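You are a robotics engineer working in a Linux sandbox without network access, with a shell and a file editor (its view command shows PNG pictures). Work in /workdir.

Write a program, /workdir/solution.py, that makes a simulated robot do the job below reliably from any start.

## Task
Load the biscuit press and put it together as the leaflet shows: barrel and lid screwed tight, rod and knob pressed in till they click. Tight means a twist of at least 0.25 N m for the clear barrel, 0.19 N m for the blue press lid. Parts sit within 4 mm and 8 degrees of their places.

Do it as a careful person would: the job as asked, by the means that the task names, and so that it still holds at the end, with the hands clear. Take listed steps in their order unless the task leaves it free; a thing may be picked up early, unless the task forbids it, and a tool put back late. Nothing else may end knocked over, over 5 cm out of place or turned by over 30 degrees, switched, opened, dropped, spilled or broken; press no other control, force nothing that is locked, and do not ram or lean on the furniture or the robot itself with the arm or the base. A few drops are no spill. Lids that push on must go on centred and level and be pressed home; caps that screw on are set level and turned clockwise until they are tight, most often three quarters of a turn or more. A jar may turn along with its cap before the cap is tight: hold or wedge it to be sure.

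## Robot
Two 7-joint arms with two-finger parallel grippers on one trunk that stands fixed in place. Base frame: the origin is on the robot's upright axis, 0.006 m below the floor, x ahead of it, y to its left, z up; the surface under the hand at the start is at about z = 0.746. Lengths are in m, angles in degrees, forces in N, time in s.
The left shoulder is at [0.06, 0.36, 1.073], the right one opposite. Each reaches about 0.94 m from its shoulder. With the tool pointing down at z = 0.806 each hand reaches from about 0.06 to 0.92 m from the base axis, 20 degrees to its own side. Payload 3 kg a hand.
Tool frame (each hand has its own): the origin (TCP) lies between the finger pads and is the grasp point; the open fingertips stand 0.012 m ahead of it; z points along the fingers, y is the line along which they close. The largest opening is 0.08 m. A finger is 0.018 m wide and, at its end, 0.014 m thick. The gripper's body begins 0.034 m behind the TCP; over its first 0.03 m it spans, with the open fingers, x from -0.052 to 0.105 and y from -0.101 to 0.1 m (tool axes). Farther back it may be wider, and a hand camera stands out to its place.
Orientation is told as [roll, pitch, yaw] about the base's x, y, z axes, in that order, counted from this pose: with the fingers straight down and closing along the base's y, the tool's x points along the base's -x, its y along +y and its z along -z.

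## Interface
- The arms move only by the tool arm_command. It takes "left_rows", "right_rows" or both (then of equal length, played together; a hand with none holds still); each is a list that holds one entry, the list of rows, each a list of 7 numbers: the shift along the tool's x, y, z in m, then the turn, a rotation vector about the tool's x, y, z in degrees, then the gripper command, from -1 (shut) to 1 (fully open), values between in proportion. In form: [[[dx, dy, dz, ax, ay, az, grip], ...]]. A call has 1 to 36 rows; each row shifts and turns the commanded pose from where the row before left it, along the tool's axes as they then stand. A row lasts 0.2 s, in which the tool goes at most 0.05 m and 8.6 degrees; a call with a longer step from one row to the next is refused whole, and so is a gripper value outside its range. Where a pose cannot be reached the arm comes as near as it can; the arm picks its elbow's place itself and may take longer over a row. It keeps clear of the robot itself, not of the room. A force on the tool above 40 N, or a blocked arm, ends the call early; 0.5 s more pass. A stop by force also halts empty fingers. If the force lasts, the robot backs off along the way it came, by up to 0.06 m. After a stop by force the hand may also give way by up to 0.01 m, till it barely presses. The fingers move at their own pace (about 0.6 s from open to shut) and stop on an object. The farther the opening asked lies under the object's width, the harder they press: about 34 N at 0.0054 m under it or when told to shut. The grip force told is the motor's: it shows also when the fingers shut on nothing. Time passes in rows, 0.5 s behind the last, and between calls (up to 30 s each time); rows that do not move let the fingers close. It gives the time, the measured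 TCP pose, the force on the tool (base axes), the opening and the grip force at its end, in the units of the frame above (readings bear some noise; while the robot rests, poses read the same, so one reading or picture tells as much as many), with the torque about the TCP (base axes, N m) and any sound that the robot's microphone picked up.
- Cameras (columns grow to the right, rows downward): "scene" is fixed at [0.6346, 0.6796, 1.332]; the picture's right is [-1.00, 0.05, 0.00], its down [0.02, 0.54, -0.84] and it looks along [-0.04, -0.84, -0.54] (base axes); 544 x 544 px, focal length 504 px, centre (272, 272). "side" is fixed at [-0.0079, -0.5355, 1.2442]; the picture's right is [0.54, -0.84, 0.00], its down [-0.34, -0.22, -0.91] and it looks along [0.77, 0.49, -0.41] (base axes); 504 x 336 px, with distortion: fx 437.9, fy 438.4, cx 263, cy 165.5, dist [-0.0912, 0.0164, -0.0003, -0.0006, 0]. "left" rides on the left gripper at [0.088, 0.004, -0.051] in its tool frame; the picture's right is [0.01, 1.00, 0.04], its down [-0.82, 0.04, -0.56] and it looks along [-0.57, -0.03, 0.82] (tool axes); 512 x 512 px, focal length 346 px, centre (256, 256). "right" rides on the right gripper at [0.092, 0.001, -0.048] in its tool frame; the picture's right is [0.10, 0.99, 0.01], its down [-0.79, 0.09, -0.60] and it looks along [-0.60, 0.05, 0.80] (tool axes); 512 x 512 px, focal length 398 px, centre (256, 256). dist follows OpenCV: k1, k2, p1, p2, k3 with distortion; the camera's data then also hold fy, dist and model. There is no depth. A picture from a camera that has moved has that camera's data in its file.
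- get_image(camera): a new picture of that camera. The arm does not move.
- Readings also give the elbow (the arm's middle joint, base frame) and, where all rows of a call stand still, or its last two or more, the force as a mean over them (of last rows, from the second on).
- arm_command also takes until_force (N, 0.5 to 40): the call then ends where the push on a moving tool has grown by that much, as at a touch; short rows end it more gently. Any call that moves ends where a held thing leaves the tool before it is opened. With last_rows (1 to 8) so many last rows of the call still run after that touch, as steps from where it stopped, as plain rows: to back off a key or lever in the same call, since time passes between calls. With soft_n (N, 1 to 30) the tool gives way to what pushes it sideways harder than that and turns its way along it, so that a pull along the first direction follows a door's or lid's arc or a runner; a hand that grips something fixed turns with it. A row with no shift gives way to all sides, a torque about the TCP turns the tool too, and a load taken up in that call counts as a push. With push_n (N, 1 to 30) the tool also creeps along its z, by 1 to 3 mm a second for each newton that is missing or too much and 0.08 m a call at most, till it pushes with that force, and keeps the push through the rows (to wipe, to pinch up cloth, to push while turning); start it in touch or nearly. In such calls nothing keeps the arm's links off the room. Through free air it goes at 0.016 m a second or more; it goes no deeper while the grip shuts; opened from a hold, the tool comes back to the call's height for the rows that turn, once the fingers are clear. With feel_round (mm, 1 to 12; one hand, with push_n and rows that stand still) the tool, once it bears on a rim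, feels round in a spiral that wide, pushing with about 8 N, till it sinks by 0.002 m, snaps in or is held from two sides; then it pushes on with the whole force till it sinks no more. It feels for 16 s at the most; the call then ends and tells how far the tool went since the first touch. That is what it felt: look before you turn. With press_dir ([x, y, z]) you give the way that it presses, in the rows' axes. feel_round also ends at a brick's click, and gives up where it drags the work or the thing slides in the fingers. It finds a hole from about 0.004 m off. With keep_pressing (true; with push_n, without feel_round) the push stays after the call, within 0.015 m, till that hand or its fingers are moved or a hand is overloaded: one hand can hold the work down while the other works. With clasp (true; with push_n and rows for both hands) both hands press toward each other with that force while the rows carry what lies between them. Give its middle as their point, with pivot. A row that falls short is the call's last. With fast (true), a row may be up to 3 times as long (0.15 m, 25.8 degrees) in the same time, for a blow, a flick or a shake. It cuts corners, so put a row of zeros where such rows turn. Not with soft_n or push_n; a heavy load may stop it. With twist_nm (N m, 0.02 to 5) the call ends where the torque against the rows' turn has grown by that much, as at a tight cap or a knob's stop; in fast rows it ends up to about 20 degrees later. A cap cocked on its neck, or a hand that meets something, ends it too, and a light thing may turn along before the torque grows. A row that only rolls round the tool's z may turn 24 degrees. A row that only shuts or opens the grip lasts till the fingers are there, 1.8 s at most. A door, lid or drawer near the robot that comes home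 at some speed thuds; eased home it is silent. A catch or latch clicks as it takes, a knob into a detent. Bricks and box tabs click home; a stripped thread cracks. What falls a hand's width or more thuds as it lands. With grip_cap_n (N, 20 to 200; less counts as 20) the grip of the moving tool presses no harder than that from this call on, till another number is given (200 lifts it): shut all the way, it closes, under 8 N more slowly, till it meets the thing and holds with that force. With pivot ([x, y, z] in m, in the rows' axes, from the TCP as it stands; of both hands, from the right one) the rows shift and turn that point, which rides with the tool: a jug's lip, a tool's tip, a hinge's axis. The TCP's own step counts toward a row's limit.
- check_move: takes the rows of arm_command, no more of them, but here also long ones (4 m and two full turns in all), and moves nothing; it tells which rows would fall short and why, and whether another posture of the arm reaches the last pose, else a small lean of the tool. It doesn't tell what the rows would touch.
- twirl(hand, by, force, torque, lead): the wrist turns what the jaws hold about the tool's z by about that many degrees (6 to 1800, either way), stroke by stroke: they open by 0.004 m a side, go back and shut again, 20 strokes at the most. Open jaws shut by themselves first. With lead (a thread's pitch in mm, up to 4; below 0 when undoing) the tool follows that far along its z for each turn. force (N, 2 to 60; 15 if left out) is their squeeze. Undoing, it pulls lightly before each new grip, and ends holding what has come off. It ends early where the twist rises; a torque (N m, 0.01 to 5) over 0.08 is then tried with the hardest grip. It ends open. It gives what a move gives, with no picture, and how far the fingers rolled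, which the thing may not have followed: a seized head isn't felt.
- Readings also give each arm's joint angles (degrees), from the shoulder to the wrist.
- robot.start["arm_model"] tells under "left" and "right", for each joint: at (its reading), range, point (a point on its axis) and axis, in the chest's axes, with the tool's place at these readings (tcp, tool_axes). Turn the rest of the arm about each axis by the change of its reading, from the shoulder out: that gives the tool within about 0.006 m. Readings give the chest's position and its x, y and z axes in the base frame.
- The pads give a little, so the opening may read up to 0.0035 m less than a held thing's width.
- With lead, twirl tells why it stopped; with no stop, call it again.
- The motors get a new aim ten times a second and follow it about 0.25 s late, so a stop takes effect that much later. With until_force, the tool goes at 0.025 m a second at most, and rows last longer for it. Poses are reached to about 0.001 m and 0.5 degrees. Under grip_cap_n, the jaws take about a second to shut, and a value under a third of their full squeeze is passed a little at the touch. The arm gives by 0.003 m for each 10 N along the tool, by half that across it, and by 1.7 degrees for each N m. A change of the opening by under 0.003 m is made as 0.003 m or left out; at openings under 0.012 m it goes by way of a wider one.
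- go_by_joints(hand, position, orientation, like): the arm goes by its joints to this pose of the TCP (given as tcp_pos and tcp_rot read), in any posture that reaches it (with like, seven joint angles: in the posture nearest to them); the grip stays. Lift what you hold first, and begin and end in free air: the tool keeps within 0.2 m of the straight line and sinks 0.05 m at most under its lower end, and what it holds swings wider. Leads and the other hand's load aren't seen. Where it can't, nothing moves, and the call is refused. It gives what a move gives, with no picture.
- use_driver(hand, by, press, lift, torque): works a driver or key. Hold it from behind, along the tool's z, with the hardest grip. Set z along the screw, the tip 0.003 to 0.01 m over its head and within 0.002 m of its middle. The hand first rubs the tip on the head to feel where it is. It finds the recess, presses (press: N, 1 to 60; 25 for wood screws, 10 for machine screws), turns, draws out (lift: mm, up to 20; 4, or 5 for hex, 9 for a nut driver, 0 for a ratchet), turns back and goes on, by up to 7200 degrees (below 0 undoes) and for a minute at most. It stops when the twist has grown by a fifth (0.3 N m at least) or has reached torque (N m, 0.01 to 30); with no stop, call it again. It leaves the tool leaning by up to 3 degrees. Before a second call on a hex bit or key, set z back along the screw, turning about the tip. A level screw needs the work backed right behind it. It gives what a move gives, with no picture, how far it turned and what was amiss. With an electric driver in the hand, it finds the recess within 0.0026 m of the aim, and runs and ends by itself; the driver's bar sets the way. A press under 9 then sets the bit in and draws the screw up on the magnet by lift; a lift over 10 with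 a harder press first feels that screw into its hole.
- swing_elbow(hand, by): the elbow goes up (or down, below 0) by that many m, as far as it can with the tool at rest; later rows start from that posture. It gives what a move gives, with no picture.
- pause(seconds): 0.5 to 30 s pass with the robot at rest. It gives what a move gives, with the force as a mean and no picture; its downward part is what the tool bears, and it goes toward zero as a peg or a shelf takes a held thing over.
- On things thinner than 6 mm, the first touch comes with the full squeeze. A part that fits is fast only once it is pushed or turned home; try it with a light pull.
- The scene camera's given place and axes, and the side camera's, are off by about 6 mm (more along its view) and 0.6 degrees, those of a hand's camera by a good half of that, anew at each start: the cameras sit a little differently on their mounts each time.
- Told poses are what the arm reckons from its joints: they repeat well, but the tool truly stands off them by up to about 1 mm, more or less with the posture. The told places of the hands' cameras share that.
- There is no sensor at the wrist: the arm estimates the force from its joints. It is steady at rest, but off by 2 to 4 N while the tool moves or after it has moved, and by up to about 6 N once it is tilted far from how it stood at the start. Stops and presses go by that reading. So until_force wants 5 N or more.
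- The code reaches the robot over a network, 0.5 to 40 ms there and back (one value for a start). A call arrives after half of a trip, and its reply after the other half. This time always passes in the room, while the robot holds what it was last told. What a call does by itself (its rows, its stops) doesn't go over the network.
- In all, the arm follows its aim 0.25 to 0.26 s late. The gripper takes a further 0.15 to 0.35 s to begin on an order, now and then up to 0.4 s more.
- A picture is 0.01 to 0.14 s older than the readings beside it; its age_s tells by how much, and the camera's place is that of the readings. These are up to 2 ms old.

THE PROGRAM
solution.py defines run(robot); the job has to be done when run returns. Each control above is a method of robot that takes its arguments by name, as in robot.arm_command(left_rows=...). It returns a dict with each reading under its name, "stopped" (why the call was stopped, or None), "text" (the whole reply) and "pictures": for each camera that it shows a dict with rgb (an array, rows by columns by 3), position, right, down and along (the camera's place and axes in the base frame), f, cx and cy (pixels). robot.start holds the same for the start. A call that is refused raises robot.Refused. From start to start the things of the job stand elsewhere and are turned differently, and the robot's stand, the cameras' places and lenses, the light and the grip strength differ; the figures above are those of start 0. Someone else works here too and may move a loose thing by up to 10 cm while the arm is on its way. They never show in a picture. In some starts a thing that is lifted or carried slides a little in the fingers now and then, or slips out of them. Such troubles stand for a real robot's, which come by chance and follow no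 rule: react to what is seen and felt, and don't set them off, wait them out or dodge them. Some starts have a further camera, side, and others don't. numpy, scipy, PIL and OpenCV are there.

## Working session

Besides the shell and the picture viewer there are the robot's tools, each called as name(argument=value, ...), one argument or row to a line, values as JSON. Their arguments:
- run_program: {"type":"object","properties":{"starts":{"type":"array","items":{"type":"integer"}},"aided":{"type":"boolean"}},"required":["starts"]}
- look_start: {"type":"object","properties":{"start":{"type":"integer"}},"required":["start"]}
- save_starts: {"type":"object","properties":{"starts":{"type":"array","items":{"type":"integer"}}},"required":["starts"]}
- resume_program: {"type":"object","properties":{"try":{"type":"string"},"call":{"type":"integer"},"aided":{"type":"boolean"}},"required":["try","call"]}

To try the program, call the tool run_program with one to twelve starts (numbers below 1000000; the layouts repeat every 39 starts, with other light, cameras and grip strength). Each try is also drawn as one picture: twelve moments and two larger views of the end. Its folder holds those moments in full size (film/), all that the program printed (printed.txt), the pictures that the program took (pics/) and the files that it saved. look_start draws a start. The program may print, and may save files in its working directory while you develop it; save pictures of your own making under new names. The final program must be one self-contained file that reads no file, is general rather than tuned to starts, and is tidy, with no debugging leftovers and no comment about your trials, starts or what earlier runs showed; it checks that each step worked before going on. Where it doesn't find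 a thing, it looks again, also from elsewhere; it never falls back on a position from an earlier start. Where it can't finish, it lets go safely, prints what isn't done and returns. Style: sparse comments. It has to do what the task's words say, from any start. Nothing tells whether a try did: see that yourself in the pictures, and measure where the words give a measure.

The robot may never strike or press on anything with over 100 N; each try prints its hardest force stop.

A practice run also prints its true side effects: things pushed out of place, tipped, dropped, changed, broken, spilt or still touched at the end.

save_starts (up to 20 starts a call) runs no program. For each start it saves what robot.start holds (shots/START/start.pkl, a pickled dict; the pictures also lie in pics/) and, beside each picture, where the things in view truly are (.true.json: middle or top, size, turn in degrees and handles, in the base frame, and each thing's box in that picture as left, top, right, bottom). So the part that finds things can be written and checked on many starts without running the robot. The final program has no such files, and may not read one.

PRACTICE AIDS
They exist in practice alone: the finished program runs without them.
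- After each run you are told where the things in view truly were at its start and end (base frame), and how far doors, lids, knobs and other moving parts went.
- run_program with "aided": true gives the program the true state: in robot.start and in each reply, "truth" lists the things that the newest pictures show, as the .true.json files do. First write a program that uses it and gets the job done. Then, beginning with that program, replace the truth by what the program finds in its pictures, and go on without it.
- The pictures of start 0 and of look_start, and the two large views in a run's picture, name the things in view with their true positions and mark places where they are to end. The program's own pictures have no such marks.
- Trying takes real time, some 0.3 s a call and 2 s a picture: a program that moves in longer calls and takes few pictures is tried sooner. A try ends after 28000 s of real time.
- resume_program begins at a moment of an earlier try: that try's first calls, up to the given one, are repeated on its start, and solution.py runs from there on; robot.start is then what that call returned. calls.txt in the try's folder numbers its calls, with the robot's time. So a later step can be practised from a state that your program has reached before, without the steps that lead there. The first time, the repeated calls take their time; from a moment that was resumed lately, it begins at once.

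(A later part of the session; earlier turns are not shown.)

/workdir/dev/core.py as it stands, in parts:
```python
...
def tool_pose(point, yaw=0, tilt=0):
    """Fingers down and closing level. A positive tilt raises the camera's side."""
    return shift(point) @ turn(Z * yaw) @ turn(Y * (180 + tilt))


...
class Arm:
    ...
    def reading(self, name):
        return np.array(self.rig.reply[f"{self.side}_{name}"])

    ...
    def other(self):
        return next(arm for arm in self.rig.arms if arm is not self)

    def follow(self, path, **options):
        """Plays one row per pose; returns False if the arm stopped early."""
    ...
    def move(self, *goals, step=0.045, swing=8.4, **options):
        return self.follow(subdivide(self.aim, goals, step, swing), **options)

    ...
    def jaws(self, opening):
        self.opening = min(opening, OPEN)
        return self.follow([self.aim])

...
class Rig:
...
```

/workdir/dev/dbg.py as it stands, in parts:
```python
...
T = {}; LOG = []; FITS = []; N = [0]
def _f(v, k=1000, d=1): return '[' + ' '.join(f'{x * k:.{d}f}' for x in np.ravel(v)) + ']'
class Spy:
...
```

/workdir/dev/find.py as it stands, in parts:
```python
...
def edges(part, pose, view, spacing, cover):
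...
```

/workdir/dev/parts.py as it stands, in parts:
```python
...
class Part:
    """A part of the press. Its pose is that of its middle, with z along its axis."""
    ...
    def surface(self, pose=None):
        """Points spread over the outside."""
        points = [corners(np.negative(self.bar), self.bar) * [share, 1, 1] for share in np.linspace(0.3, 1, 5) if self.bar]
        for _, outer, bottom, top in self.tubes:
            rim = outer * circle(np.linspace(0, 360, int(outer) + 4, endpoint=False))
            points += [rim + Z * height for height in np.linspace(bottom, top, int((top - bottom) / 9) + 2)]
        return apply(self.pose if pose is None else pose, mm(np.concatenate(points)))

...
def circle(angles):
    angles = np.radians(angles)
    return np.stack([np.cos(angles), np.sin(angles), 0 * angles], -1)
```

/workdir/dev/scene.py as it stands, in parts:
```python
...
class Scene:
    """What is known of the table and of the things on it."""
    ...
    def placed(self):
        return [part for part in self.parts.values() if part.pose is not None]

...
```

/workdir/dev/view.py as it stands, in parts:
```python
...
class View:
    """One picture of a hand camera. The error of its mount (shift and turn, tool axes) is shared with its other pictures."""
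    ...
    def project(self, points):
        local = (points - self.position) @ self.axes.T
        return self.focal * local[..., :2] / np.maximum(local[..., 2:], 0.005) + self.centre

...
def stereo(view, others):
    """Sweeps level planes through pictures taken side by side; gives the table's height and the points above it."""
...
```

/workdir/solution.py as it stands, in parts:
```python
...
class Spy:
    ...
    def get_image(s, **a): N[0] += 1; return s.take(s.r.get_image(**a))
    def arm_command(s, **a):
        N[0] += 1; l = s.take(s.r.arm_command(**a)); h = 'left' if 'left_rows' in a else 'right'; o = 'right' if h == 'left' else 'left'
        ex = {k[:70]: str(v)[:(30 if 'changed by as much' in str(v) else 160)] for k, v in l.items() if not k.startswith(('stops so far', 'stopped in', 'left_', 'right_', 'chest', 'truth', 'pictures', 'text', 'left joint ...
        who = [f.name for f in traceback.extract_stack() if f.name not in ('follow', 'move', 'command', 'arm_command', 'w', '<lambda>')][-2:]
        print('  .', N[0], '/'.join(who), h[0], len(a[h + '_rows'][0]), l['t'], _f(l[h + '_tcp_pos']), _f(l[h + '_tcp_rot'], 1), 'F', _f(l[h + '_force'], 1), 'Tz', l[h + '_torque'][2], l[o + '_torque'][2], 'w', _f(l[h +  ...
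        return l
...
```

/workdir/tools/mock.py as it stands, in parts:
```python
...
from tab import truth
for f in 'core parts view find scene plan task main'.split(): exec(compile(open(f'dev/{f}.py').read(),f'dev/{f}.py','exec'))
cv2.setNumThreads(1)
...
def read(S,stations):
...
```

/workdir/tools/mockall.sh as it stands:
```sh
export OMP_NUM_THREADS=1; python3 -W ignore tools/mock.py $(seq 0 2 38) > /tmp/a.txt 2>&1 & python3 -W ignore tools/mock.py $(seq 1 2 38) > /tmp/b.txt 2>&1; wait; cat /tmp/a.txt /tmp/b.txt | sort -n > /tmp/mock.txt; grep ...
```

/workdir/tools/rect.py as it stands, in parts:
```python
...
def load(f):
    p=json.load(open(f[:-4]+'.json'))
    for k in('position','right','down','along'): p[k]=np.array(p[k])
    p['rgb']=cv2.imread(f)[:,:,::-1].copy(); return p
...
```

```bash
cd /workdir && cat > /tmp/exp.py <<'EOF'

def run(robot):
    rig = Rig(robot); out = open('exp.txt', 'w')
    def truth(cam):
        return {t['name']: t for t in robot.get_image(camera=cam)['truth']}.get('chilled dough log')
    d = {t['name']: t for t in robot.start['truth']}.get('chilled dough log')
    if d is None: return
    c = np.array(d['centre']); top = d['foot_top_z'][1]; k = (top - d['foot_top_z'][0]) / 0.0803
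    arm = rig.arms[0 if c[1] > 0 else 1]
    arm.other.move(tool_pose([0.35, -0.5 * arm.sign, 1.08]))
    yaw = -45
    arm.move(tool_pose([*c[:2], top + 0.12], yaw)); arm.move(tool_pose([*c[:2], top - 0.008], yaw), step=0.02)
    w0 = 0.039 * k; rng = np.random.default_rng(int(c[0] * 1e4))
    print('size', d['size'], 'w0 %.1f' % (w0 * 1e3), file=out)
    kicks = 0
    for i in range(26):
        pre = rng.choice([1, 2, 5]); sq = rng.choice([2, 2.5, 3]) if i < 18 else rng.choice([3, 3.5, 4])
        if i > 21: pre = 16
        arm.jaws(w0 + 0.010); arm.jaws(w0 + pre / 1000); a = arm.width
        ok = arm.jaws(w0 - sq / 1000); b = arm.width, arm.reading('finger_force')
        ok2 = arm.follow([arm.aim] * 3); e = arm.width, arm.reading('finger_force')
        ok3 = arm.move(tool_pose([*c[:2], top + 0.004], yaw)); arm.follow([arm.aim] * 5); t = truth(arm.side); f = arm.width, arm.reading('finger_force')
        print('y%4d pre %2d sq %.1f | %.1f |' % (yaw, pre, sq, (a - w0) * 1e3), *['%s %.1f F%.1f |' % ('ok' if o else 'ST', (x - w0) * 1e3, F) for o, (x, F) in zip((ok, ok2, ok3), (b, e, f))], 'up %.0f' % ((t['centre'][2] - c[2]) * 1e3), t['size'] if t['size'] != d['size'] else '', file=out, flush=True)
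        arm.move(tool_pose([*c[:2], top - 0.008], yaw), step=0.006)
        if not (ok and ok2 and ok3):
            kicks += 1; arm.jaws(w0 + 0.016); yaw = -yaw; arm.move(tool_pose([*c[:2], top - 0.008], yaw))
            if kicks > 2: break
EOF
cat dev/core.py /tmp/exp.py > solution.py; python3 - <<'EOF'
import json,glob
for s in range(39):
    for f in glob.glob(f'/workdir/shots/{s}/pics/*scene*.true.json'):
        j=json.load(open(f)); j=j if isinstance(j,list) else j.get('things',j)
        for t in j:
            if 'dough' in t['name'] and t['centre'][0]<0.62: print(s,t['centre'][:2],end='; ')
EOF
```

```text
2 [0.607, -0.114]; 5 [0.561, 0.213]; 6 [0.507, 0.277]; 13 [0.59, 0.196]; 16 [0.577, 0.252]; 20 [0.58, -0.12]; 26 [0.557, 0.29]; 29 [0.404, 0.119]; 36 [0.494, 0.241]; 
```

run_program(
  starts=[2,5,6,13,16,20,26,36],
  aided=true,
)

```text
start 2: the program ran to its end; ended at 210 s after 213 calls; force stops 0; side effects: pr dough is still touched; picture: runs/029_start2/film.png
truly, at the start (base frame, m): press foot middle [0.746, -0.151, 0.75], turned -111.0 degrees; star disc middle [0.6, 0.161, 0.77], turned -140.0 degrees; chilled dough log middle [0.607, -0.114, 0.777], turned -112.0 degrees; white piston middle [0.509, -0.228, 0.752], turned -111.0 degrees; red dosing collar middle [0.832, -0.24, 0.747], turned -167.0 degrees; black cross handle middle [0.868, -0.137, 0.746], turned 78.0 degrees; clear barrel middle [0.657, 0.021, 0.761], turned -112.0 degrees; piston rod middle [0.57, 0.098, 0.786], turned -56.0 degrees; blue press lid middle [0.528, -0.008, 0.751], turned -149.0 degrees; blue end knob middle [0.56, -0.067, 0.748], turned 18.0 degrees; parts holder middle [0.588, 0.132, 0.753], turned -117.0 degrees; red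 lollipop middle [0.804, 0.243, 0.777], turned -123.0 degrees; biscuit fence middle [0.766, 0.291, 0.763], turned -123.0 degrees; biscuit tree middle [0.842, 0.302, 0.778], turned -123.0 degrees; biscuit rack middle [0.817, 0.316, 0.747], turned -123.0 degrees
truly, at the end (base frame, m): press foot middle [0.746, -0.151, 0.75], turned -111.0 degrees; star disc middle [0.6, 0.161, 0.77], turned -140.0 degrees; chilled dough log middle [0.604, -0.116, 0.777], turned -102.0 degrees; white piston middle [0.509, -0.228, 0.752], turned -111.0 degrees; red dosing collar middle [0.832, -0.24, 0.747], turned -167.0 degrees; black cross handle middle [0.868, -0.137, 0.746], turned 78.0 degrees; clear barrel middle [0.657, 0.021, 0.761], turned -112.0 degrees; piston rod middle [0.57, 0.098, 0.786], turned -56.0 degrees; blue press lid middle [0.528, -0.008, 0.751], turned -149.0 degrees; blue end knob middle [0.56, -0.067, 0.748], turned 18.0 degrees; parts holder middle [0.588, 0.132, 0.753], turned -117.0 degrees; press leaflet middle [1.017, -0.061, 0.882], turned -97.0 degrees; red lollipop middle [0.804, 0.243, 0.777], turned -123.0 degrees; biscuit fence middle [0.766, 0.291, 0.763], turned -123.0 degrees

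start 5: the program ran to its end; ended at 40 s after 33 calls; force stops 0; side effects: none; picture: runs/029_start5/film.png
truly, at the start (base frame, m): press foot middle [0.695, 0.199, 0.752], turned -175.0 degrees; star disc middle [0.725, 0.111, 0.771], turned -100.0 degrees; chilled dough log middle [0.561, 0.213, 0.778], turned 69.0 degrees; white piston middle [0.642, 0.016, 0.754], turned -113.0 degrees; red dosing collar middle [0.628, -0.073, 0.749], turned 178.0 degrees; black cross handle middle [0.787, -0.052, 0.748], turned -58.0 degrees; clear barrel middle [0.689, -0.111, 0.763], turned 104.0 degrees; piston rod middle [0.741, 0.046, 0.787], turned 173.0 degrees; blue press lid middle [0.669, -0.38, 0.753], turned 85.0 degrees; blue end knob middle [0.637, -0.029, 0.75], turned -76.0 degrees; biscuit fence middle [0.744, 0.3, 0.764], turned -90.0 degrees; biscuit chimney middle [0.673, 0.366, 0.758], turned -97.0 degrees; red lollipop middle [0.801, 0.281, 0.779], turned -90.0 degrees; biscuit fence middle [0.744, 0.395, 0.764], turned -90.0 degrees; biscuit tree middle [0.801, 0.35, 0.78], turned -90.0 degrees; parts holder middle [0.731, 0.082, 0.755], turned -74.0 degrees
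truly, at the end (base frame, m): press foot middle [0.695, 0.199, 0.752], turned -175.0 degrees; star disc middle [0.725, 0.111, 0.771], turned -100.0 degrees; chilled dough log middle [0.561, 0.213, 0.778], turned 69.0 degrees; white piston middle [0.642, 0.016, 0.754], turned -113.0 degrees; red dosing collar middle [0.628, -0.073, 0.749], turned 178.0 degrees; black cross handle middle [0.787, -0.052, 0.748], turned -58.0 degrees; clear barrel middle [0.689, -0.111, 0.763], turned 104.0 degrees; piston rod middle [0.741, 0.046, 0.787], turned 173.0 degrees; blue press lid middle [0.669, -0.38, 0.753], turned 85.0 degrees; blue end knob middle [0.637, -0.029, 0.75], turned -76.0 degrees; biscuit chimney middle [0.673, 0.366, 0.758], turned -97.0 degrees; biscuit fence middle [0.744, 0.3, 0.764], turned -90.0 degrees; parts holder middle [0.731, 0.082, 0.755], turned -74.0 degrees; red lollipop middle [0.801, 0.281, 0.779], turned -90.0 degrees; biscuit rack middle [0.772, 0.348, 0.749], turned -90.0 degrees; biscuit fence middle [0.744, 0.395, 0.764], turned -90.0 degrees

start 6: the program ran to its end; ended at 42 s after 33 calls; force stops 0; side effects: none; picture: runs/029_start6/film.png
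truly, at the start (base frame, m): press foot middle [0.796, 0.026, 0.762], turned -107.0 degrees; star disc middle [0.626, 0.359, 0.782], turned -102.0 degrees; chilled dough log middle [0.507, 0.277, 0.79], turned 96.0 degrees; white piston middle [0.612, 0.011, 0.764], turned 90.0 degrees; red dosing collar middle [0.756, -0.072, 0.759], turned 83.0 degrees; black cross handle middle [0.468, 0.186, 0.758], turned -83.0 degrees; clear barrel middle [0.745, 0.204, 0.774], turned -113.0 degrees; piston rod middle [0.617, 0.29, 0.8], turned 47.0 degrees; blue press lid middle [0.617, 0.128, 0.763], turned 96.0 degrees; blue end knob middle [0.634, 0.216, 0.759], turned -150.0 degrees; parts holder middle [0.622, 0.33, 0.765], turned -98.0 degrees; red lollipop middle [0.693, 0.479, 0.789], turned -80.0 degrees; biscuit fence middle [0.632, 0.487, 0.774], turned -80.0 degrees; biscuit tree middle [0.681, 0.548, 0.79], turned -80.0 degrees; biscuit rack middle [0.652, 0.541, 0.759], turned -80.0 degrees; biscuit chimney middle [0.448, 0.543, 0.77], turned -103.0 degrees
truly, at the end (base frame, m): press foot middle [0.796, 0.026, 0.762], turned -107.0 degrees; star disc middle [0.626, 0.359, 0.782], turned -102.0 degrees; chilled dough log middle [0.506, 0.278, 0.79], turned 101.0 degrees; white piston middle [0.612, 0.011, 0.764], turned 90.0 degrees; red dosing collar middle [0.756, -0.072, 0.759], turned 83.0 degrees; black cross handle middle [0.468, 0.186, 0.758], turned -83.0 degrees; clear barrel middle [0.745, 0.204, 0.774], turned -113.0 degrees; piston rod middle [0.617, 0.29, 0.8], turned 47.0 degrees; blue press lid middle [0.617, 0.128, 0.763], turned 96.0 degrees; blue end knob middle [0.634, 0.216, 0.759], turned -150.0 degrees; parts holder middle [0.622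, 0.33, 0.765], turned -98.0 degrees; biscuit fence middle [0.632, 0.487, 0.774], turned -80.0 degrees; red lollipop middle [0.693, 0.479, 0.789], turned -80.0 degrees; biscuit chimney middle [0.448, 0.543, 0.77], turned -103.0 degrees; biscuit rack middle [0.652, 0.541, 0.759], turned -80.0 degrees; biscuit tree middle [0.681, 0.548, 0.79], turned -80.0 degrees

start 13: the program ran to its end; ended at 40 s after 33 calls; force stops 0; side effects: none; picture: runs/029_start13/film.png
truly, at the start (base frame, m): press foot middle [0.581, 0.057, 0.744], turned -118.0 degrees; star disc middle [0.515, 0.209, 0.765], turned -65.0 degrees; chilled dough log middle [0.59, 0.196, 0.772], turned 68.0 degrees; white piston middle [0.396, 0.001, 0.746], turned 27.0 degrees; red dosing collar middle [0.609, 0.262, 0.741], turned 7.0 degrees; black cross handle middle [0.575, -0.154, 0.74], turned 4.0 degrees; clear barrel middle [0.742, 0.17, 0.756], turned -90.0 degrees; piston rod middle [0.502, 0.14, 0.782], turned 131.0 degrees; blue press lid middle [0.699, -0.123, 0.745], turned 16.0 degrees; blue end knob middle [0.653, 0.131, 0.741], turned 136.0 degrees; red lollipop middle [0.649, 0.448, 0.77], turned -123.0 degrees; parts holder middle [0.511, 0.179, 0.747], turned -103.0 degrees; biscuit fence middle [0.611, 0.496, 0.755], turned -123.0 degrees; biscuit tree middle [0.687, 0.507, 0.771], turned -123.0 degrees; biscuit chimney middle [0.51, 0.525, 0.751], turned -37.0 degrees; biscuit rack middle [0.662, 0.521, 0.74], turned -123.0 degrees
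truly, at the end (base frame, m): press foot middle [0.581, 0.057, 0.744], turned -118.0 degrees; star disc middle [0.515, 0.209, 0.765], turned -65.0 degrees; chilled dough log middle [0.59, 0.197, 0.772], turned 68.0 degrees; white piston middle [0.396, 0.001, 0.746], turned 27.0 degrees; red dosing collar middle [0.609, 0.262, 0.741], turned 7.0 degrees; black cross handle middle [0.575, -0.154, 0.74], turned 4.0 degrees; clear barrel middle [0.742, 0.17, 0.756], turned -90.0 degrees; piston rod middle [0.502, 0.14, 0.782], turned 131.0 degrees; blue press lid middle [0.699, -0.123, 0.745], turned 16.0 degrees; blue end knob middle [0.653, 0.131, 0.741], turned 136.0 degrees; parts holder middle [0.511, 0.179, 0.747], turned -103.0 degrees; red lollipop middle [0.649, 0.448, 0.77], turned -123.0 degrees; biscuit fence middle [0.611, 0.496, 0.755], turned -123.0 degrees; biscuit tree middle [0.687, 0.507, 0.771], turned -123.0 degrees; biscuit rack middle [0.662, 0.521, 0.74], turned -123.0 degrees; press leaflet middle [0.931, 0.135, 0.866], turned -82.0 degrees

start 16: the program ran to its end; ended at 42 s after 33 calls; force stops 0; side effects: none; picture: runs/029_start16/film.png
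truly, at the start (base frame, m): press foot middle [0.724, 0.113, 0.751], turned -169.0 degrees; star disc middle [0.715, 0.332, 0.771], turned 99.0 degrees; chilled dough log middle [0.577, 0.252, 0.779], turned 159.0 degrees; white piston middle [0.751, -0.004, 0.753], turned 1.0 degrees; red dosing collar middle [0.818, 0.127, 0.748], turned 150.0 degrees; black cross handle middle [0.611, -0.076, 0.746], turned 46.0 degrees; clear barrel middle [0.62, 0.064, 0.763], turned 179.0 degrees; piston rod middle [0.71, 0.259, 0.789], turned 79.0 degrees; blue press lid middle [0.625, -0.228, 0.752], turned -152.0 degrees; blue end knob middle [0.846, 0.197, 0.748], turned 145.0 degrees; parts holder middle [0.711, 0.299, 0.754], turned -92.0 degrees; biscuit chimney middle [0.73, 0.545, 0.757], turned -101.0 degrees
truly, at the end (base frame, m): press foot middle [0.724, 0.113, 0.751], turned -169.0 degrees; star disc middle [0.715, 0.332, 0.771], turned 99.0 degrees; chilled dough log middle [0.577, 0.252, 0.779], turned 161.0 degrees; white piston middle [0.751, -0.004, 0.753], turned 1.0 degrees; red dosing collar middle [0.818, 0.127, 0.748], turned 150.0 degrees; black cross handle middle [0.611, -0.076, 0.746], turned 46.0 degrees; clear barrel middle [0.62, 0.064, 0.763], turned 179.0 degrees; piston rod middle [0.71, 0.259, 0.789], turned 79.0 degrees; blue press lid middle [0.625, -0.228, 0.752], turned -152.0 degrees; blue end knob middle [0.846, 0.197, 0.748], turned 145.0 degrees; parts holder middle [0.711, 0.299, 0.754], turned -92.0 degrees; biscuit chimney middle [0.73, 0.545, 0.757], turned -101.0 degrees; biscuit fence middle [0.872, 0.473, 0.762], turned -52.0 degrees; biscuit fence middle [0.929, 0.4, 0.762], turned -52.0 degrees; biscuit rack middle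 [0.923, 0.453, 0.747], turned -52.0 degrees; biscuit tree middle [0.901, 0.528, 0.776], turned -52.0 degrees

start 20: the program ran to its end; ended at 62 s after 57 calls; force stops 0; side effects: none; picture: runs/029_start20/film.png
truly, at the start (base frame, m): press foot middle [0.803, -0.152, 0.76], turned 177.0 degrees; star disc middle [0.518, 0.12, 0.78], turned -135.0 degrees; chilled dough log middle [0.58, -0.12, 0.788], turned -175.0 degrees; white piston middle [0.779, -0.323, 0.761], turned -60.0 degrees; red dosing collar middle [0.819, 0.027, 0.756], turned -90.0 degrees; black cross handle middle [0.721, -0.045, 0.755], turned 136.0 degrees; clear barrel middle [0.681, 0.168, 0.771], turned 130.0 degrees; piston rod middle [0.507, 0.047, 0.798], turned 118.0 degrees; blue press lid middle [0.623, -0.044, 0.76], turned -140.0 degrees; blue end knob middle [0.663, -0.091, 0.756], turned 157.0 degrees; parts holder middle [0.515, 0.088, 0.763], turned -102.0 degrees; biscuit fence middle [0.746, 0.322, 0.771], turned -82.0 degrees; red lollipop middle [0.806, 0.311, 0.786], turned -82.0 degrees; biscuit chimney middle [0.586, 0.429, 0.766], turned -129.0 degrees; biscuit tree middle [0.796, 0.38, 0.787], turned -82.0 degrees; biscuit fence middle [0.732, 0.418, 0.771], turned -82.0 degrees
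truly, at the end (base frame, m): press foot middle [0.803, -0.152, 0.76], turned 177.0 degrees; star disc middle [0.518, 0.12, 0.78], turned -135.0 degrees; chilled dough log middle [0.58, -0.121, 0.788], turned -169.0 degrees; white piston middle [0.779, -0.323, 0.761], turned -60.0 degrees; red dosing collar middle [0.819, 0.027, 0.756], turned -90.0 degrees; black cross handle middle [0.721, -0.045, 0.755], turned 136.0 degrees; clear barrel middle [0.681, 0.168, 0.771], turned 130.0 degrees; piston rod middle [0.507, 0.047, 0.798], turned 118.0 degrees; blue press lid middle [0.623, -0.044, 0.76], turned -140.0 degrees; blue end knob middle [0.663, -0.091, 0.756], turned 157.0 degrees; parts holder middle [0.515, 0.088, 0.763], turned -102.0 degrees; press leaflet middle [0.965, -0.026, 0.873], turned -88.0 degrees; biscuit chimney middle [0.586, 0.429, 0.766], turned -129.0 degrees

start 26: the program ran to its end; ended at 39 s after 33 calls; force stops 0; side effects: none; picture: runs/029_start26/film.png
truly, at the start (base frame, m): press foot middle [0.681, 0.048, 0.746], turned 25.0 degrees; star disc middle [0.571, 0.071, 0.764], turned -129.0 degrees; chilled dough log middle [0.557, 0.29, 0.771], turned -86.0 degrees; white piston middle [0.535, -0.177, 0.747], turned -54.0 degrees; red dosing collar middle [0.772, -0.028, 0.743], turned -59.0 degrees; black cross handle middle [0.721, -0.096, 0.742], turned 162.0 degrees; clear barrel middle [0.813, 0.095, 0.757], turned 22.0 degrees; piston rod middle [0.541, 0.01, 0.781], turned -3.0 degrees; blue press lid middle [0.654, -0.304, 0.746], turned -55.0 degrees; blue end knob middle [0.691, 0.204, 0.743], turned 36.0 degrees; parts holder middle [0.559, 0.043, 0.749], turned -118.0 degrees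; biscuit chimney middle [0.654, 0.398, 0.753], turned -49.0 degrees; biscuit fence middle [0.771, 0.281, 0.759], turned -88.0 degrees; red lollipop middle [0.831, 0.262, 0.774], turned -88.0 degrees; biscuit fence middle [0.768, 0.38, 0.759], turned -88.0 degrees; biscuit rack middle [0.799, 0.331, 0.743], turned -88.0 degrees
truly, at the end (base frame, m): press foot middle [0.681, 0.048, 0.746], turned 25.0 degrees; star disc middle [0.571, 0.071, 0.764], turned -129.0 degrees; chilled dough log middle [0.558, 0.29, 0.771], turned -85.0 degrees; white piston middle [0.535, -0.177, 0.747], turned -54.0 degrees; red dosing collar middle [0.772, -0.028, 0.743], turned -59.0 degrees; black cross handle middle [0.721, -0.096, 0.742], turned 162.0 degrees; clear barrel middle [0.813, 0.095, 0.757], turned 22.0 degrees; piston rod middle [0.541, 0.01, 0.781], turned -3.0 degrees; blue press lid middle [0.654, -0.304, 0.746], turned -55.0 degrees; blue end knob middle [0.691, 0.204, 0.743], turned 36.0 degrees; biscuit chimney middle [0.654, 0.398, 0.753], turned -49.0 degrees; biscuit fence middle [0.771, 0.281, 0.759], turned -88.0 degrees; biscuit fence middle [0.768, 0.38, 0.759], turned -88.0 degrees; parts holder middle [0.559, 0.043, 0.749], turned -118.0 degrees; biscuit rack middle [0.799, 0.331, 0.743], turned -88.0 degrees; red lollipop middle [0.831, 0.262, 0.774], turned -88.0 degrees

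start 36: the program ran to its end; ended at 208 s after 213 calls; force stops 0; side effects: pr dough is still touched; picture: runs/029_start36/film.png
truly, at the start (base frame, m): press foot middle [0.71, 0.015, 0.75], turned 62.0 degrees; star disc middle [0.579, 0.214, 0.769], turned -91.0 degrees; chilled dough log middle [0.494, 0.241, 0.776], turned -38.0 degrees; white piston middle [0.665, -0.06, 0.751], turned -157.0 degrees; red dosing collar middle [0.446, 0.041, 0.746], turned -61.0 degrees; black cross handle middle [0.545, 0.005, 0.745], turned -145.0 degrees; clear barrel middle [0.757, 0.179, 0.761], turned 148.0 degrees; piston rod middle [0.555, 0.145, 0.786], turned 162.0 degrees; blue press lid middle [0.726, -0.151, 0.75], turned 17.0 degrees; blue end knob middle [0.479, 0.015, 0.747], turned 130.0 degrees; red lollipop middle [0.77, 0.327, 0.776], turned -91.0 degrees; parts holder middle [0.567, 0.182, 0.752], turned -107.0 degrees; biscuit fence middle [0.712, 0.347, 0.762], turned -91.0 degrees; biscuit tree middle [0.771, 0.396, 0.777], turned -91.0 degrees; biscuit fence middle [0.714, 0.444, 0.762], turned -91.0 degrees; biscuit rack middle [0.742, 0.395, 0.746], turned -91.0 degrees
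truly, at the end (base frame, m): press foot middle [0.71, 0.015, 0.75], turned 62.0 degrees; star disc middle [0.579, 0.214, 0.769], turned -91.0 degrees; chilled dough log middle [0.493, 0.24, 0.776], turned -34.0 degrees; white piston middle [0.665, -0.06, 0.751], turned -157.0 degrees; red dosing collar middle [0.446, 0.041, 0.746], turned -61.0 degrees; black cross handle middle [0.545, 0.005, 0.745], turned -145.0 degrees; clear barrel middle [0.757, 0.179, 0.761], turned 148.0 degrees; piston rod middle [0.555, 0.145, 0.786], turned 162.0 degrees; blue press lid middle [0.726, -0.151, 0.75], turned 17.0 degrees; blue end knob middle [0.479, 0.015, 0.747], turned 130.0 degrees; parts holder middle [0.567, 0.182, 0.752], turned -107.0 degrees; biscuit chimney middle [0.554, 0.465, 0.756], turned -106.0 degrees; biscuit fence middle [0.712, 0.347, 0.762], turned -91.0 degrees; red lollipop middle [0.77, 0.327, 0.776], turned -91.0 degrees; biscuit rack middle [0.742, 0.395, 0.746], turned -91.0 degrees; biscuit fence middle [0.714, 0.444, 0.762], turned -91.0 degrees
```

```bash
cd /workdir && for s in 5 6 13 16 20 26; do cat runs/029_start$s/exp.txt; done; sed -n '1,5p;19,30p' runs/029_start2/exp.txt;  sed -n '1,4p;19,30p' runs/029_start36/exp.txt
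```

```text
size [0.037, 0.037, 0.075] w0 36.4
y -45 pre  5 sq 3.0 | 4.7 | ok -2.6 F1.8 | ok -2.9 F1.8 | ST -2.9 F1.4 | up 11 
y  45 pre  5 sq 2.0 | 5.2 | ST -2.6 F1.9 | ok -2.9 F1.4 | ok -2.9 F1.5 | up 12 
y -45 pre  2 sq 2.0 | 2.1 | ST -2.6 F1.3 | ok -2.6 F1.6 | ok -2.6 F1.6 | up 12 
size [0.039, 0.039, 0.08] w0 38.4
y -45 pre  5 sq 2.0 | 4.5 | ST -2.1 F1.5 | ok -2.1 F0.6 | ok -1.7 F1.7 | up 7 
y  45 pre  5 sq 2.5 | 4.9 | ST -9.1 F13.2 | ok -2.1 F0.1 | ok -2.5 F1.8 | up 0 
y -45 pre  1 sq 2.0 | 1.4 | ST -2.9 F2.0 | ok -2.9 F1.9 | ok -2.1 F4.3 | up 9 
size [0.04, 0.04, 0.082] w0 39.8
y -45 pre  5 sq 3.0 | 5.2 | ST -4.3 F2.6 | ok -4.4 F2.6 | ok -4.4 F2.2 | up 11 
y  45 pre  5 sq 2.0 | 4.6 | ST -2.2 F1.0 | ok -2.0 F1.0 | ok -2.0 F1.1 | up 2 
y -45 pre  1 sq 3.0 | 1.1 | ST -4.3 F3.2 | ok -4.4 F3.3 | ok -4.6 F2.1 | up 11 
size [0.039, 0.039, 0.081] w0 39.3
y -45 pre  2 sq 2.5 | 1.7 | ST -3.2 F1.3 | ok -3.2 F1.5 | ok -3.2 F1.7 | up 11 
y  45 pre  5 sq 2.0 | 4.8 | ST -1.9 F0.8 | ok -1.9 F0.8 | ok -1.9 F1.1 | up 3 
y -45 pre  2 sq 2.5 | 2.4 | ST -3.6 F2.9 | ok -3.6 F1.3 | ok -3.7 F2.0 | up 11 
size [0.04, 0.04, 0.083] w0 39.8
y -45 pre  1 sq 2.0 | 1.4 | ST -2.5 F1.4 | ok -2.5 F1.0 | ok -2.3 F2.3 | up 10 
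y  45 pre  1 sq 2.0 | 0.7 | ST -2.1 F1.1 | ok -2.1 F1.2 | ok -1.6 F2.5 | up 9 
y -45 pre  5 sq 2.0 | 5.3 | ok -7.1 F12.0 | ok -1.4 F0.8 | ok -1.6 F2.3 | up 0 
y -45 pre  2 sq 2.5 | 2.3 | ok -2.3 F0.9 | ok -2.3 F0.7 | ok -1.4 F3.3 | up 10 
y -45 pre  1 sq 2.0 | 0.9 | ok -1.6 F0.8 | ok -1.6 F0.6 | ok -0.9 F3.3 | up 8 
y -45 pre  5 sq 3.0 | 4.6 | ok -2.8 F1.8 | ST -3.0 F1.0 | ok -2.3 F3.4 | up 10 
size [0.036, 0.036, 0.075] w0 36.4
y -45 pre  1 sq 2.0 | 0.5 | ST -3.0 F1.9 | ok -3.0 F0.9 | ok -3.0 F1.4 | up 12 
y  45 pre  2 sq 2.0 | 2.0 | ST -3.0 F1.4 | ok -3.0 F1.6 | ok -3.0 F1.7 | up 12 
y -45 pre  5 sq 3.0 | 5.0 | ST -9.4 F13.2 | ok -2.6 F0.1 | ok -2.6 F0.3 | up 1 
size [0.037, 0.037, 0.076] w0 37.4
y -45 pre  1 sq 2.0 | 0.6 | ok -2.0 F1.1 | ST -2.0 F0.9 | ok -2.0 F1.4 | up 9 
y  45 pre  2 sq 2.0 | 2.2 | ok -3.1 F19.7 | ok -2.2 F0.1 | ok -2.0 F0.9 | up 0 
y  45 pre  1 sq 3.0 | 1.2 | ok -5.2 F16.9 | ok -2.7 F0.1 | ok -2.9 F1.2 | up 0 
y  45 pre  1 sq 2.0 | 1.5 | ok -2.2 F1.2 | ok -2.2 F1.1 | ok -2.4 F0.7 | up 0 
y  45 pre  5 sq 2.0 | 4.9 | ok -2.0 F0.0 | ok -2.0 F0.1 | ok -2.0 F0.1 | up 0 
y  45 pre  5 sq 4.0 | 4.9 | ok -3.6 F1.2 | ok -3.6 F1.2 | ok -2.7 F3.0 | up 11 
y  45 pre  2 sq 3.5 | 1.9 | ok -3.6 F0.6 | ok -3.4 F1.1 | ok -2.7 F2.7 | up 10 
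y  45 pre  2 sq 4.0 | 2.4 | ok -4.0 F0.0 | ok -3.6 F0.8 | ok -3.1 F1.7 | up 8 
y  45 pre  2 sq 4.0 | 1.7 | ok -3.8 F0.8 | ok -3.8 F0.3 | ok -3.1 F2.2 | up 11 
y  45 pre 16 sq 3.5 | 15.7 | ok -3.1 F0.5 | ok -3.1 F0.2 | ok -3.1 F0.4 | up 0 
y  45 pre 16 sq 3.5 | 16.0 | ok -3.1 F0.2 | ok -3.1 F0.0 | ok -3.1 F0.3 | up 0 
y  45 pre 16 sq 4.0 | 16.0 | ok -3.8 F0.3 | ok -3.8 F0.7 | ok -3.1 F2.3 | up 10 
y  45 pre 16 sq 3.0 | 15.7 | ok -3.1 F0.0 | ok -3.1 F0.2 | ok -3.1 F0.2 | up 0 
size [0.038, 0.038, 0.077] w0 37.9
y -45 pre  2 sq 3.0 | 2.0 | ok -4.1 F7.2 | ST -5.4 F3.4 | ok -3.2 F0.7 | up 0 
y  45 pre  2 sq 3.0 | 2.0 | ok -2.8 F1.0 | ok -2.8 F0.7 | ok -2.0 F3.8 | up 11 
y  45 pre  2 sq 2.5 | 2.0 | ok -3.5 F2.2 | ok -3.9 F1.2 | ok -3.2 F3.3 | up 10 
y  45 pre  5 sq 2.0 | 4.5 | ok -1.6 F0.2 | ok -1.6 F0.0 | ok -1.6 F0.2 | up 0 
y  45 pre  5 sq 3.0 | 4.5 | ok -3.2 F0.8 | ok -3.2 F0.8 | ok -2.2 F3.7 | up 11 
y  45 pre  2 sq 4.0 | 2.0 | ok -3.7 F1.1 | ok -3.9 F0.8 | ok -2.8 F3.3 | up 11 
y  45 pre  2 sq 3.0 | 1.8 | ok -3.0 F1.1 | ok -3.0 F0.9 | ok -2.2 F3.0 | up 11 
y  45 pre  2 sq 4.0 | 1.6 | ok -3.5 F2.5 | ok -3.2 F3.5 | ok -3.2 F3.3 | up 11 
y  45 pre 16 sq 3.5 | 16.5 | ok -3.2 F0.9 | ok -3.2 F0.5 | ok -2.4 F3.7 | up 11 
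y  45 pre 16 sq 3.0 | 16.3 | ok -4.3 F3.5 | ok -4.1 F3.6 | ok -4.1 F3.3 | up 10 
y  45 pre 16 sq 3.0 | 16.5 | ok -3.2 F1.0 | ok -3.2 F0.6 | ok -2.2 F3.4 | up 11 
y  45 pre 16 sq 3.5 | 15.9 | ok -4.1 F3.1 | ok -4.1 F3.3 | ok -4.1 F3.2 | up 10 
```

```bash
cd /workdir && cat > /tmp/exp.py <<'EOF'

def run(robot):
    g = 2 * 0.0302 / 0.08 - 1
    def go(rows):
        l = robot.arm_command(left_rows=[[[*r, g] for r in rows]])
        print(l['t'], l['left_tcp_pos'], l['left_gripper_width'], l['left_finger_force'], (l['stopped'] or '')[:50], l.get('heard'))
    import os
    print(os.getcwd(), os.path.exists('/workdir/runs/028_start133/log.pkl'), list(robot.start)[-6:])
    for i in range(3): go([[0] * 6] * 15)
    for i in range(3): go([[0, 0, -0.005, 0, 0, 0]] * 6)
    for i in range(6): go([[0, -0.005, 0, 0, 0, 0]] * 6)
    for i in range(4): go([[0, 0.04 * (-1) ** i, 0, 0, 0, 0]] * 4)
    for i in range(2): go([[0, 0, 0, 0, 0, 8 * (-1) ** i]] * 8)
EOF
cat /tmp/exp.py > solution.py
```

```text
(no output)
```

resume_program(
  try="028_start133",
  call=256,
)

```text
start 133: the program ran to its end; ended at 447 s after 18 calls; force stops 0; side effects: none; picture: runs/030_start133/film.png
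truly, at the start (base frame, m): press foot middle [0.724, 0.114, 0.751], turned -169.0 degrees; star disc middle [0.714, 0.332, 0.771], turned 99.0 degrees; chilled dough log middle [0.577, 0.252, 0.779], turned 159.0 degrees; white piston middle [0.751, -0.004, 0.753], turned 1.0 degrees; red dosing collar middle [0.818, 0.127, 0.748], turned 150.0 degrees; black cross handle middle [0.611, -0.076, 0.746], turned 46.0 degrees; clear barrel middle [0.62, 0.065, 0.763], turned 179.0 degrees; piston rod middle [0.71, 0.259, 0.789], turned 79.0 degrees; blue press lid middle [0.625, -0.228, 0.752], turned -152.0 degrees; blue end knob middle [0.846, 0.197, 0.748], turned 145.0 degrees; parts holder middle [0.711, 0.299, 0.754], turned -92.0 degrees; biscuit chimney middle [0.729, 0.545, 0.757], turned -101.0 degrees; biscuit fence middle [0.872, 0.474, 0.762], turned -52.0 degrees; biscuit fence middle [0.929, 0.4, 0.762], turned -52.0 degrees; biscuit tree middle [0.9, 0.528, 0.776], turned -52.0 degrees; press leaflet middle [0.984, 0.056, 0.861], turned -106.0 degrees
truly, at the end (base frame, m): press foot middle [0.375, -0.041, 0.751], turned -171.0 degrees; star disc middle [0.375, -0.041, 0.752], turned 82.0 degrees; chilled dough log middle [0.503, 0.176, 0.779], turned 168.0 degrees; white piston middle [0.751, -0.004, 0.753], turned 1.0 degrees; red dosing collar middle [0.818, 0.127, 0.748], turned 150.0 degrees; black cross handle middle [0.611, -0.076, 0.746], turned 46.0 degrees; clear barrel middle [0.375, -0.041, 0.804], turned -163.0 degrees; piston rod middle [0.71, 0.259, 0.789], turned 79.0 degrees; blue press lid middle [0.625, -0.228, 0.752], turned -152.0 degrees; blue end knob middle [0.846, 0.197, 0.748], turned 145.0 degrees; parts holder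 middle [0.711, 0.299, 0.754], turned -92.0 degrees
/workdir/runs/030_start133 True ['right_elbow', "left joints allow a turn about the tool's z of", 'chest position', 'chest axes', 'pictures', 'arm_model']
415.2 [0.5774, 0.2524, 0.8408] 0.0316 3.8  None
418.8 [0.5774, 0.2524, 0.8408] 0.0316 4.0  None
422.3 [0.5774, 0.2524, 0.8408] 0.0316 3.6  None
424.0 [0.5771, 0.2523, 0.871] 0.0316 3.4  None
425.8 [0.5775, 0.2525, 0.9009] 0.0316 3.6  None
427.5 [0.5774, 0.252, 0.9311] 0.0316 3.9  None
429.2 [0.5563, 0.2308, 0.9315] 0.0316 3.8  None
431.0 [0.5355, 0.21, 0.9309] 0.0316 4.0  None
432.7 [0.5139, 0.1881, 0.9317] 0.0316 4.3  None
434.1 [0.4968, 0.1715, 0.9304] 0.0303 0.0 stopped in row 5 (left hand): the held thing left  thud
435.8 [0.4754, 0.1505, 0.9309] 0.0303 0.0  None
437.5 [0.4552, 0.1293, 0.9308] 0.0303 0.1  None
438.9 [0.568, 0.2433, 0.9306] 0.0303 0.1  None
440.2 [0.4543, 0.129, 0.9307] 0.0303 0.2  None
441.6 [0.5676, 0.2428, 0.9308] 0.0303 0.1  None
442.9 [0.4546, 0.1286, 0.9309] 0.0303 0.0  None
445.0 [0.4547, 0.1291, 0.9304] 0.0303 0.1  None
447.2 [0.4547, 0.129, 0.9305] 0.0303 0.0  None
```

```bash
cd /workdir
ls runs/028_start121/pics | head -8; cat runs/028_start121/pics/$(ls runs/028_start121/pics | grep json | sed -n 6p); echo; cat > tools/lib.py <<'EOF'
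import os; os.environ['OMP_NUM_THREADS']='1'
import pickle, json, glob, sys, time
from PIL import Image
for _m in 'core parts view find scene plan task main'.split():
    exec(compile(open(f'/workdir/dev/{_m}.py').read(), f'/workdir/dev/{_m}.py', 'exec'))
np.set_printoptions(precision=4, suppress=True, linewidth=160)
def F(v, k=1000, d=1): return '[' + ' '.join(f'{x * k:.{d}f}' for x in np.ravel(v)) + ']'
class Run:
    def __init__(s, name):
        s.dir = glob.glob(f'/workdir/runs/{name}')[0]
        s.log, s.fits = pickle.load(open(s.dir + '/log.pkl', 'rb'))[:2]
        files = [f for f in sorted(glob.glob(s.dir + '/pics/*.png'), key=lambda f: int(os.path.basename(f).split('_')[0])) if not os.path.basename(f).startswith('000')]
        s.byn = {e['n']: e for e in s.log}
        for e, f in zip(s.log, files[len(files) - len(s.log):]): e['file'] = f
        s.errors = {}
    def view(s, n, error=None):
        e = s.byn[n]; p = json.load(open(e['file'][:-4] + '.json')); p['rgb'] = np.array(Image.open(e['file']).convert('RGB'))
        if error is None: error = s.errors.setdefault((e['side'], e['error'].tobytes()), e['error'].copy())
        v = View(p, e['tool'], e['width'], error); v.n = n; v.side = e['side']; v.e = e
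        return v
    def stations(s, first=0, count=12):
        vs = [s.view(e['n']) for e in s.log[first:first + 3 * count]]
        return [(vs[i + 1], vs[i], vs[i + 2]) for i in range(0, len(vs), 3)]
def draw(view, items, cover=(), zoom=2):
    im = cv2.resize(view.image.astype(np.uint8), None, fx=zoom, fy=zoom, interpolation=cv2.INTER_CUBIC)
    for part, pose, col in items:
        for u, v in view.project(edges(part, pose, view, 1.5, cover)[0]):
            if abs(u) < 2000 and abs(v) < 2000: cv2.circle(im, (int(round((u + .5) * zoom - .5)), int(round((v + .5) * zoom - .5))), 1 if zoom > 1 else 0, col, -1)
    return im
def cloudmap(scene, path, px=1000):
    im = np.full((int(1.0 * px), int(1.5 * px), 3), 255, np.uint8)
    def uv(p): return int((0.75 - p[1]) * px), int((1.15 - p[0]) * px)
    if len(scene.bare):
        for c in scene.CELLS[scene.bare]: cv2.circle(im, uv(c), 4, (235, 235, 220), -1)
    cl = scene.clutter[np.argsort(scene.clutter[:, 2])]
    cols = cv2.applyColorMap(np.uint8(np.clip(cl[:, 2] / 0.1, 0, 1) * 255)[:, None], cv2.COLORMAP_JET)[:, 0, ::-1]
    for p, c in zip(cl, cols): cv2.circle(im, uv(p), 2, tuple(map(int, c)), -1)
    for part in scene.placed():
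        for p in part.surface(): cv2.circle(im, uv(p), 1, (0, 0, 0), -1)
        cv2.putText(im, part.name, uv(part.centre), 0, 0.45, (200, 0, 200), 1)
    Image.fromarray(im).save(path)
EOF
cat > /tmp/a.py <<'EOF'
exec(open('/workdir/tools/lib.py').read())
for s in (121,124):
    r=Run(f'028_start{s}'); Part.scale=1; sc=Scene(); t=time.time(); sc.read(r.stations()); print(time.time()-t)
    cloudmap(sc,f'/tmp/c{s}.png')
a=[np.array(Image.open(f'/tmp/c{s}.png'))[100:900,150:1250] for s in (121,124)]
Image.fromarray(np.vstack(a)).save('/tmp/c.png')
EOF
python3 /tmp/a.py
```

```text
000_left.json
000_left.png
000_right.json
000_right.png
000_scene.json
000_scene.png
000_side.json
000_side.png
{"position": [0.4505, 0.3596, 1.1702], "right": [-0.0518, 0.9986, -0.0133], "down": [0.6152, 0.0424, 0.7872], "along": [0.7867, 0.0325, -0.6165], "f": 333.2, "cx": 256.0, "cy": 256.0, "age_s": 0.051}
26.655550241470337
40.8814754486084
```

View /tmp/c.png

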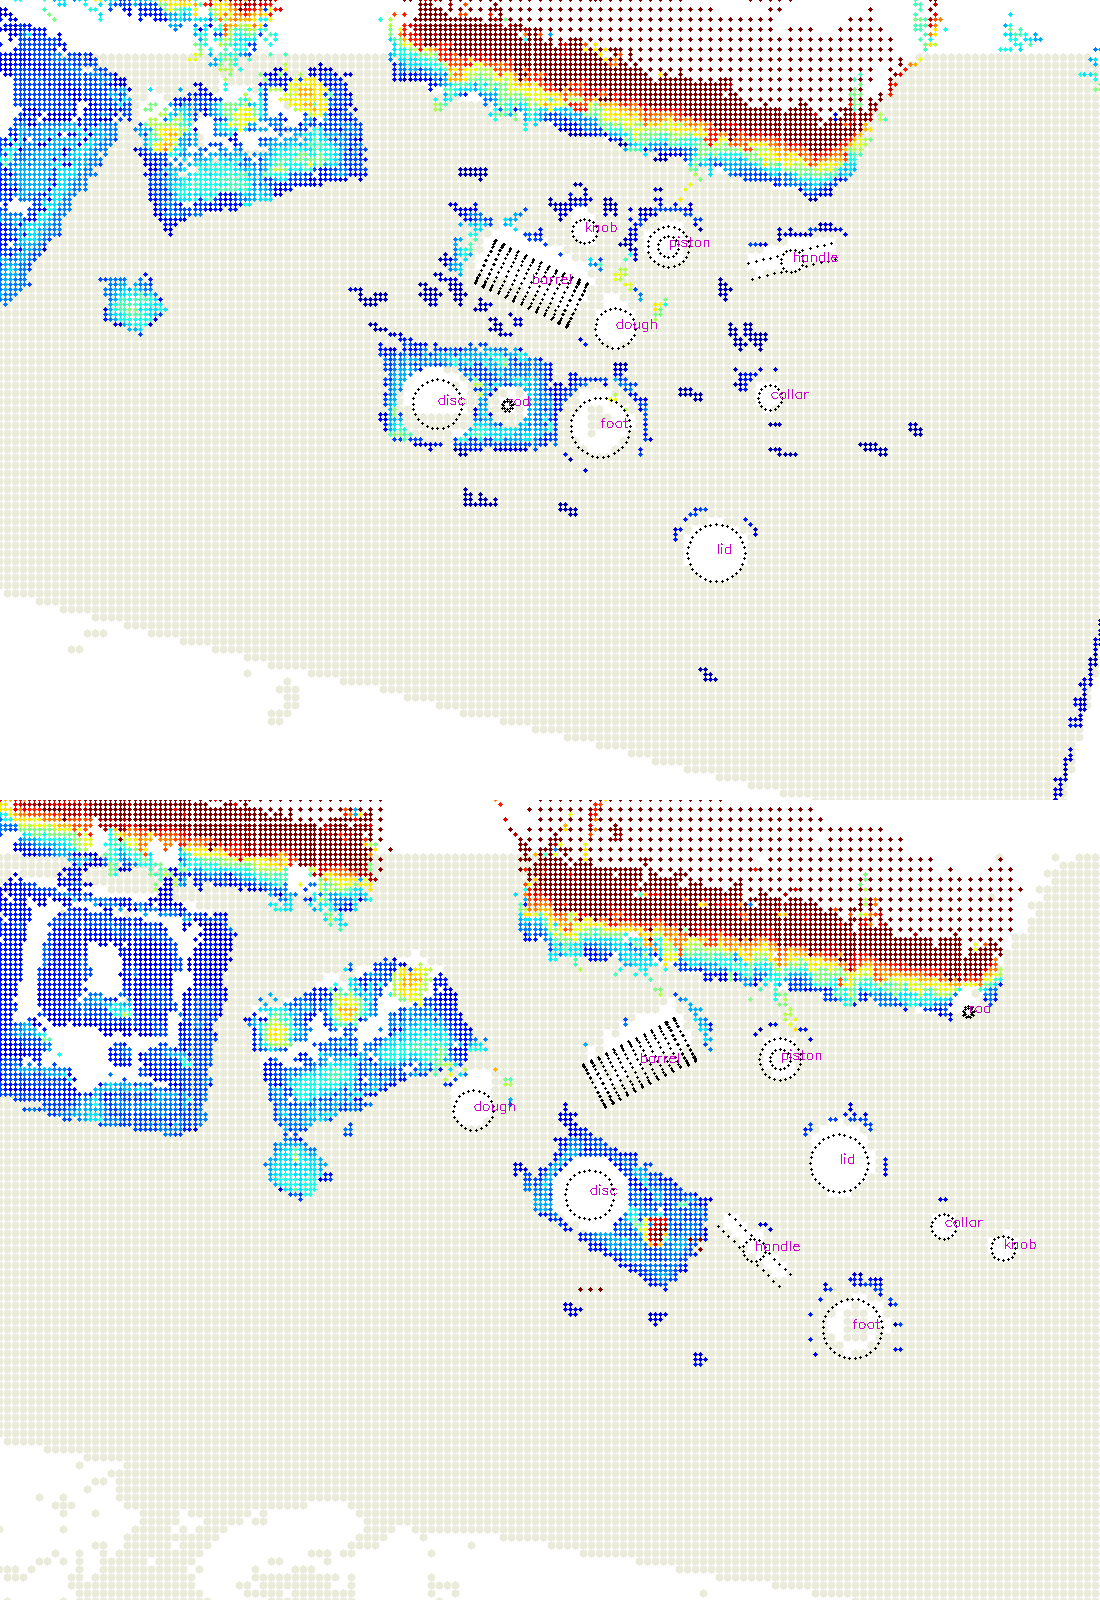

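```bash
cd /workdir && cat /tmp/se.py | head -30; cat > /tmp/b.py <<'EOF'
exec(open('/workdir/tools/lib.py').read())
for s in (121,124,133):
    r=Run(f'028_start{s}'); st=r.stations()
    pickle.dump([stereo(x[0],x[1:]) for x in st],open(f'/tmp/scan{s}.pkl','wb'))
EOF
python3 /tmp/b.py
```

```text
import pickle,sys,time; sys.path.insert(0,'tools')
for f in 'core parts view find scene'.split(): exec(open(f'dev/{f}.py').read())
cv2.setNumThreads(1)
np.set_printoptions(precision=1,suppress=True,linewidth=200)
log={}; sp=Scene.spot
def spot(self,part,views):
    t=time.time(); sp(self,part,views); c=np.array(T[part.name]['centre']); d=lambda b:np.linalg.norm((b[:3,3]-c)[:2])
    log[part.name]=f"{max([a for a,_,b in self.found if d(b)<.012],default=0):.2f}/{max([a for a,_,b in self.found if d(b)>.02],default=0):.2f} {time.time()-t:.0f}s"
Scene.spot=spot
for s in map(int,sys.argv[1:]):
    V,T=pickle.load(open(f'runs/027_start{s}/survey.pkl','rb')); E=dict(left=np.zeros(6),right=np.zeros(6))
    V=[View(v,v['tcp'],v['width'],E[v['hand']]) for v in V]; Part.scale=1.
    res=iter(pickle.load(open(f'/tmp/st{s}.pkl','rb'))); stereo=lambda *a:next(res)
    zt=T['foot']['foot_top_z'][0]; kt=(T['barrel']['size'][2]+T['rod']['size'][2]+T['dough']['size'][2]+T['handle']['size'][0])/.356
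    S=Scene(); S.read([(V[i],V[i-1],V[i+1]) for i in range(1,30,3)])
    print('==',s,'table err',round(1000*(S.table-zt),1),'k err %.1f%%'%(100*(Part.scale/kt-1)),'A',1000*next(S.free_spots((.5,0),[S.parts['foot']])),len(S.clutter))
    print('  ','; '.join(f"{n} {log[n]} e{np.linalg.norm(p.centre[:2]-T[n]['centre'][:2])*1000:.0f}" if p.pose is not None else n+' NONE' for n,p in S.parts.items()))
    im=np.zeros((400,400,3),np.uint8)
    for c in S.CELLS[S.bare]: cv2.circle(im,(int((.8-c[1])/.004),int((1.5-c[0])/.004)),1,(70,70,70),-1)
    P=S.clutter[np.argsort(S.clutter[:,2])]; i=((1.5-P[:,0])/.004).astype(int); j=((.8-P[:,1])/.004).astype(int); ok=(i>=0)&(i<400)&(j>=0)&(j<400)
    im[i[ok],j[ok]]=cv2.applyColorMap((np.sqrt(np.clip(P[ok,2]/.3,0,1))*255).astype(np.uint8),cv2.COLORMAP_JET)[:,0]
    for p in S.placed():
        for c in p.surface(): im[int((1.5-c[0])/.004),int((.8-c[1])/.004)]=255
    c=next(S.free_spots((.5,0),[S.parts['foot']])); cv2.circle(im,(int((.8-c[1])/.004),int((1.5-c[0])/.004)),7,(255,0,255),1)
    cv2.imwrite(f'/tmp/map{s}.png',cv2.resize(im[70:330],None,fx=1.25,fy=1.25,interpolation=0))
```

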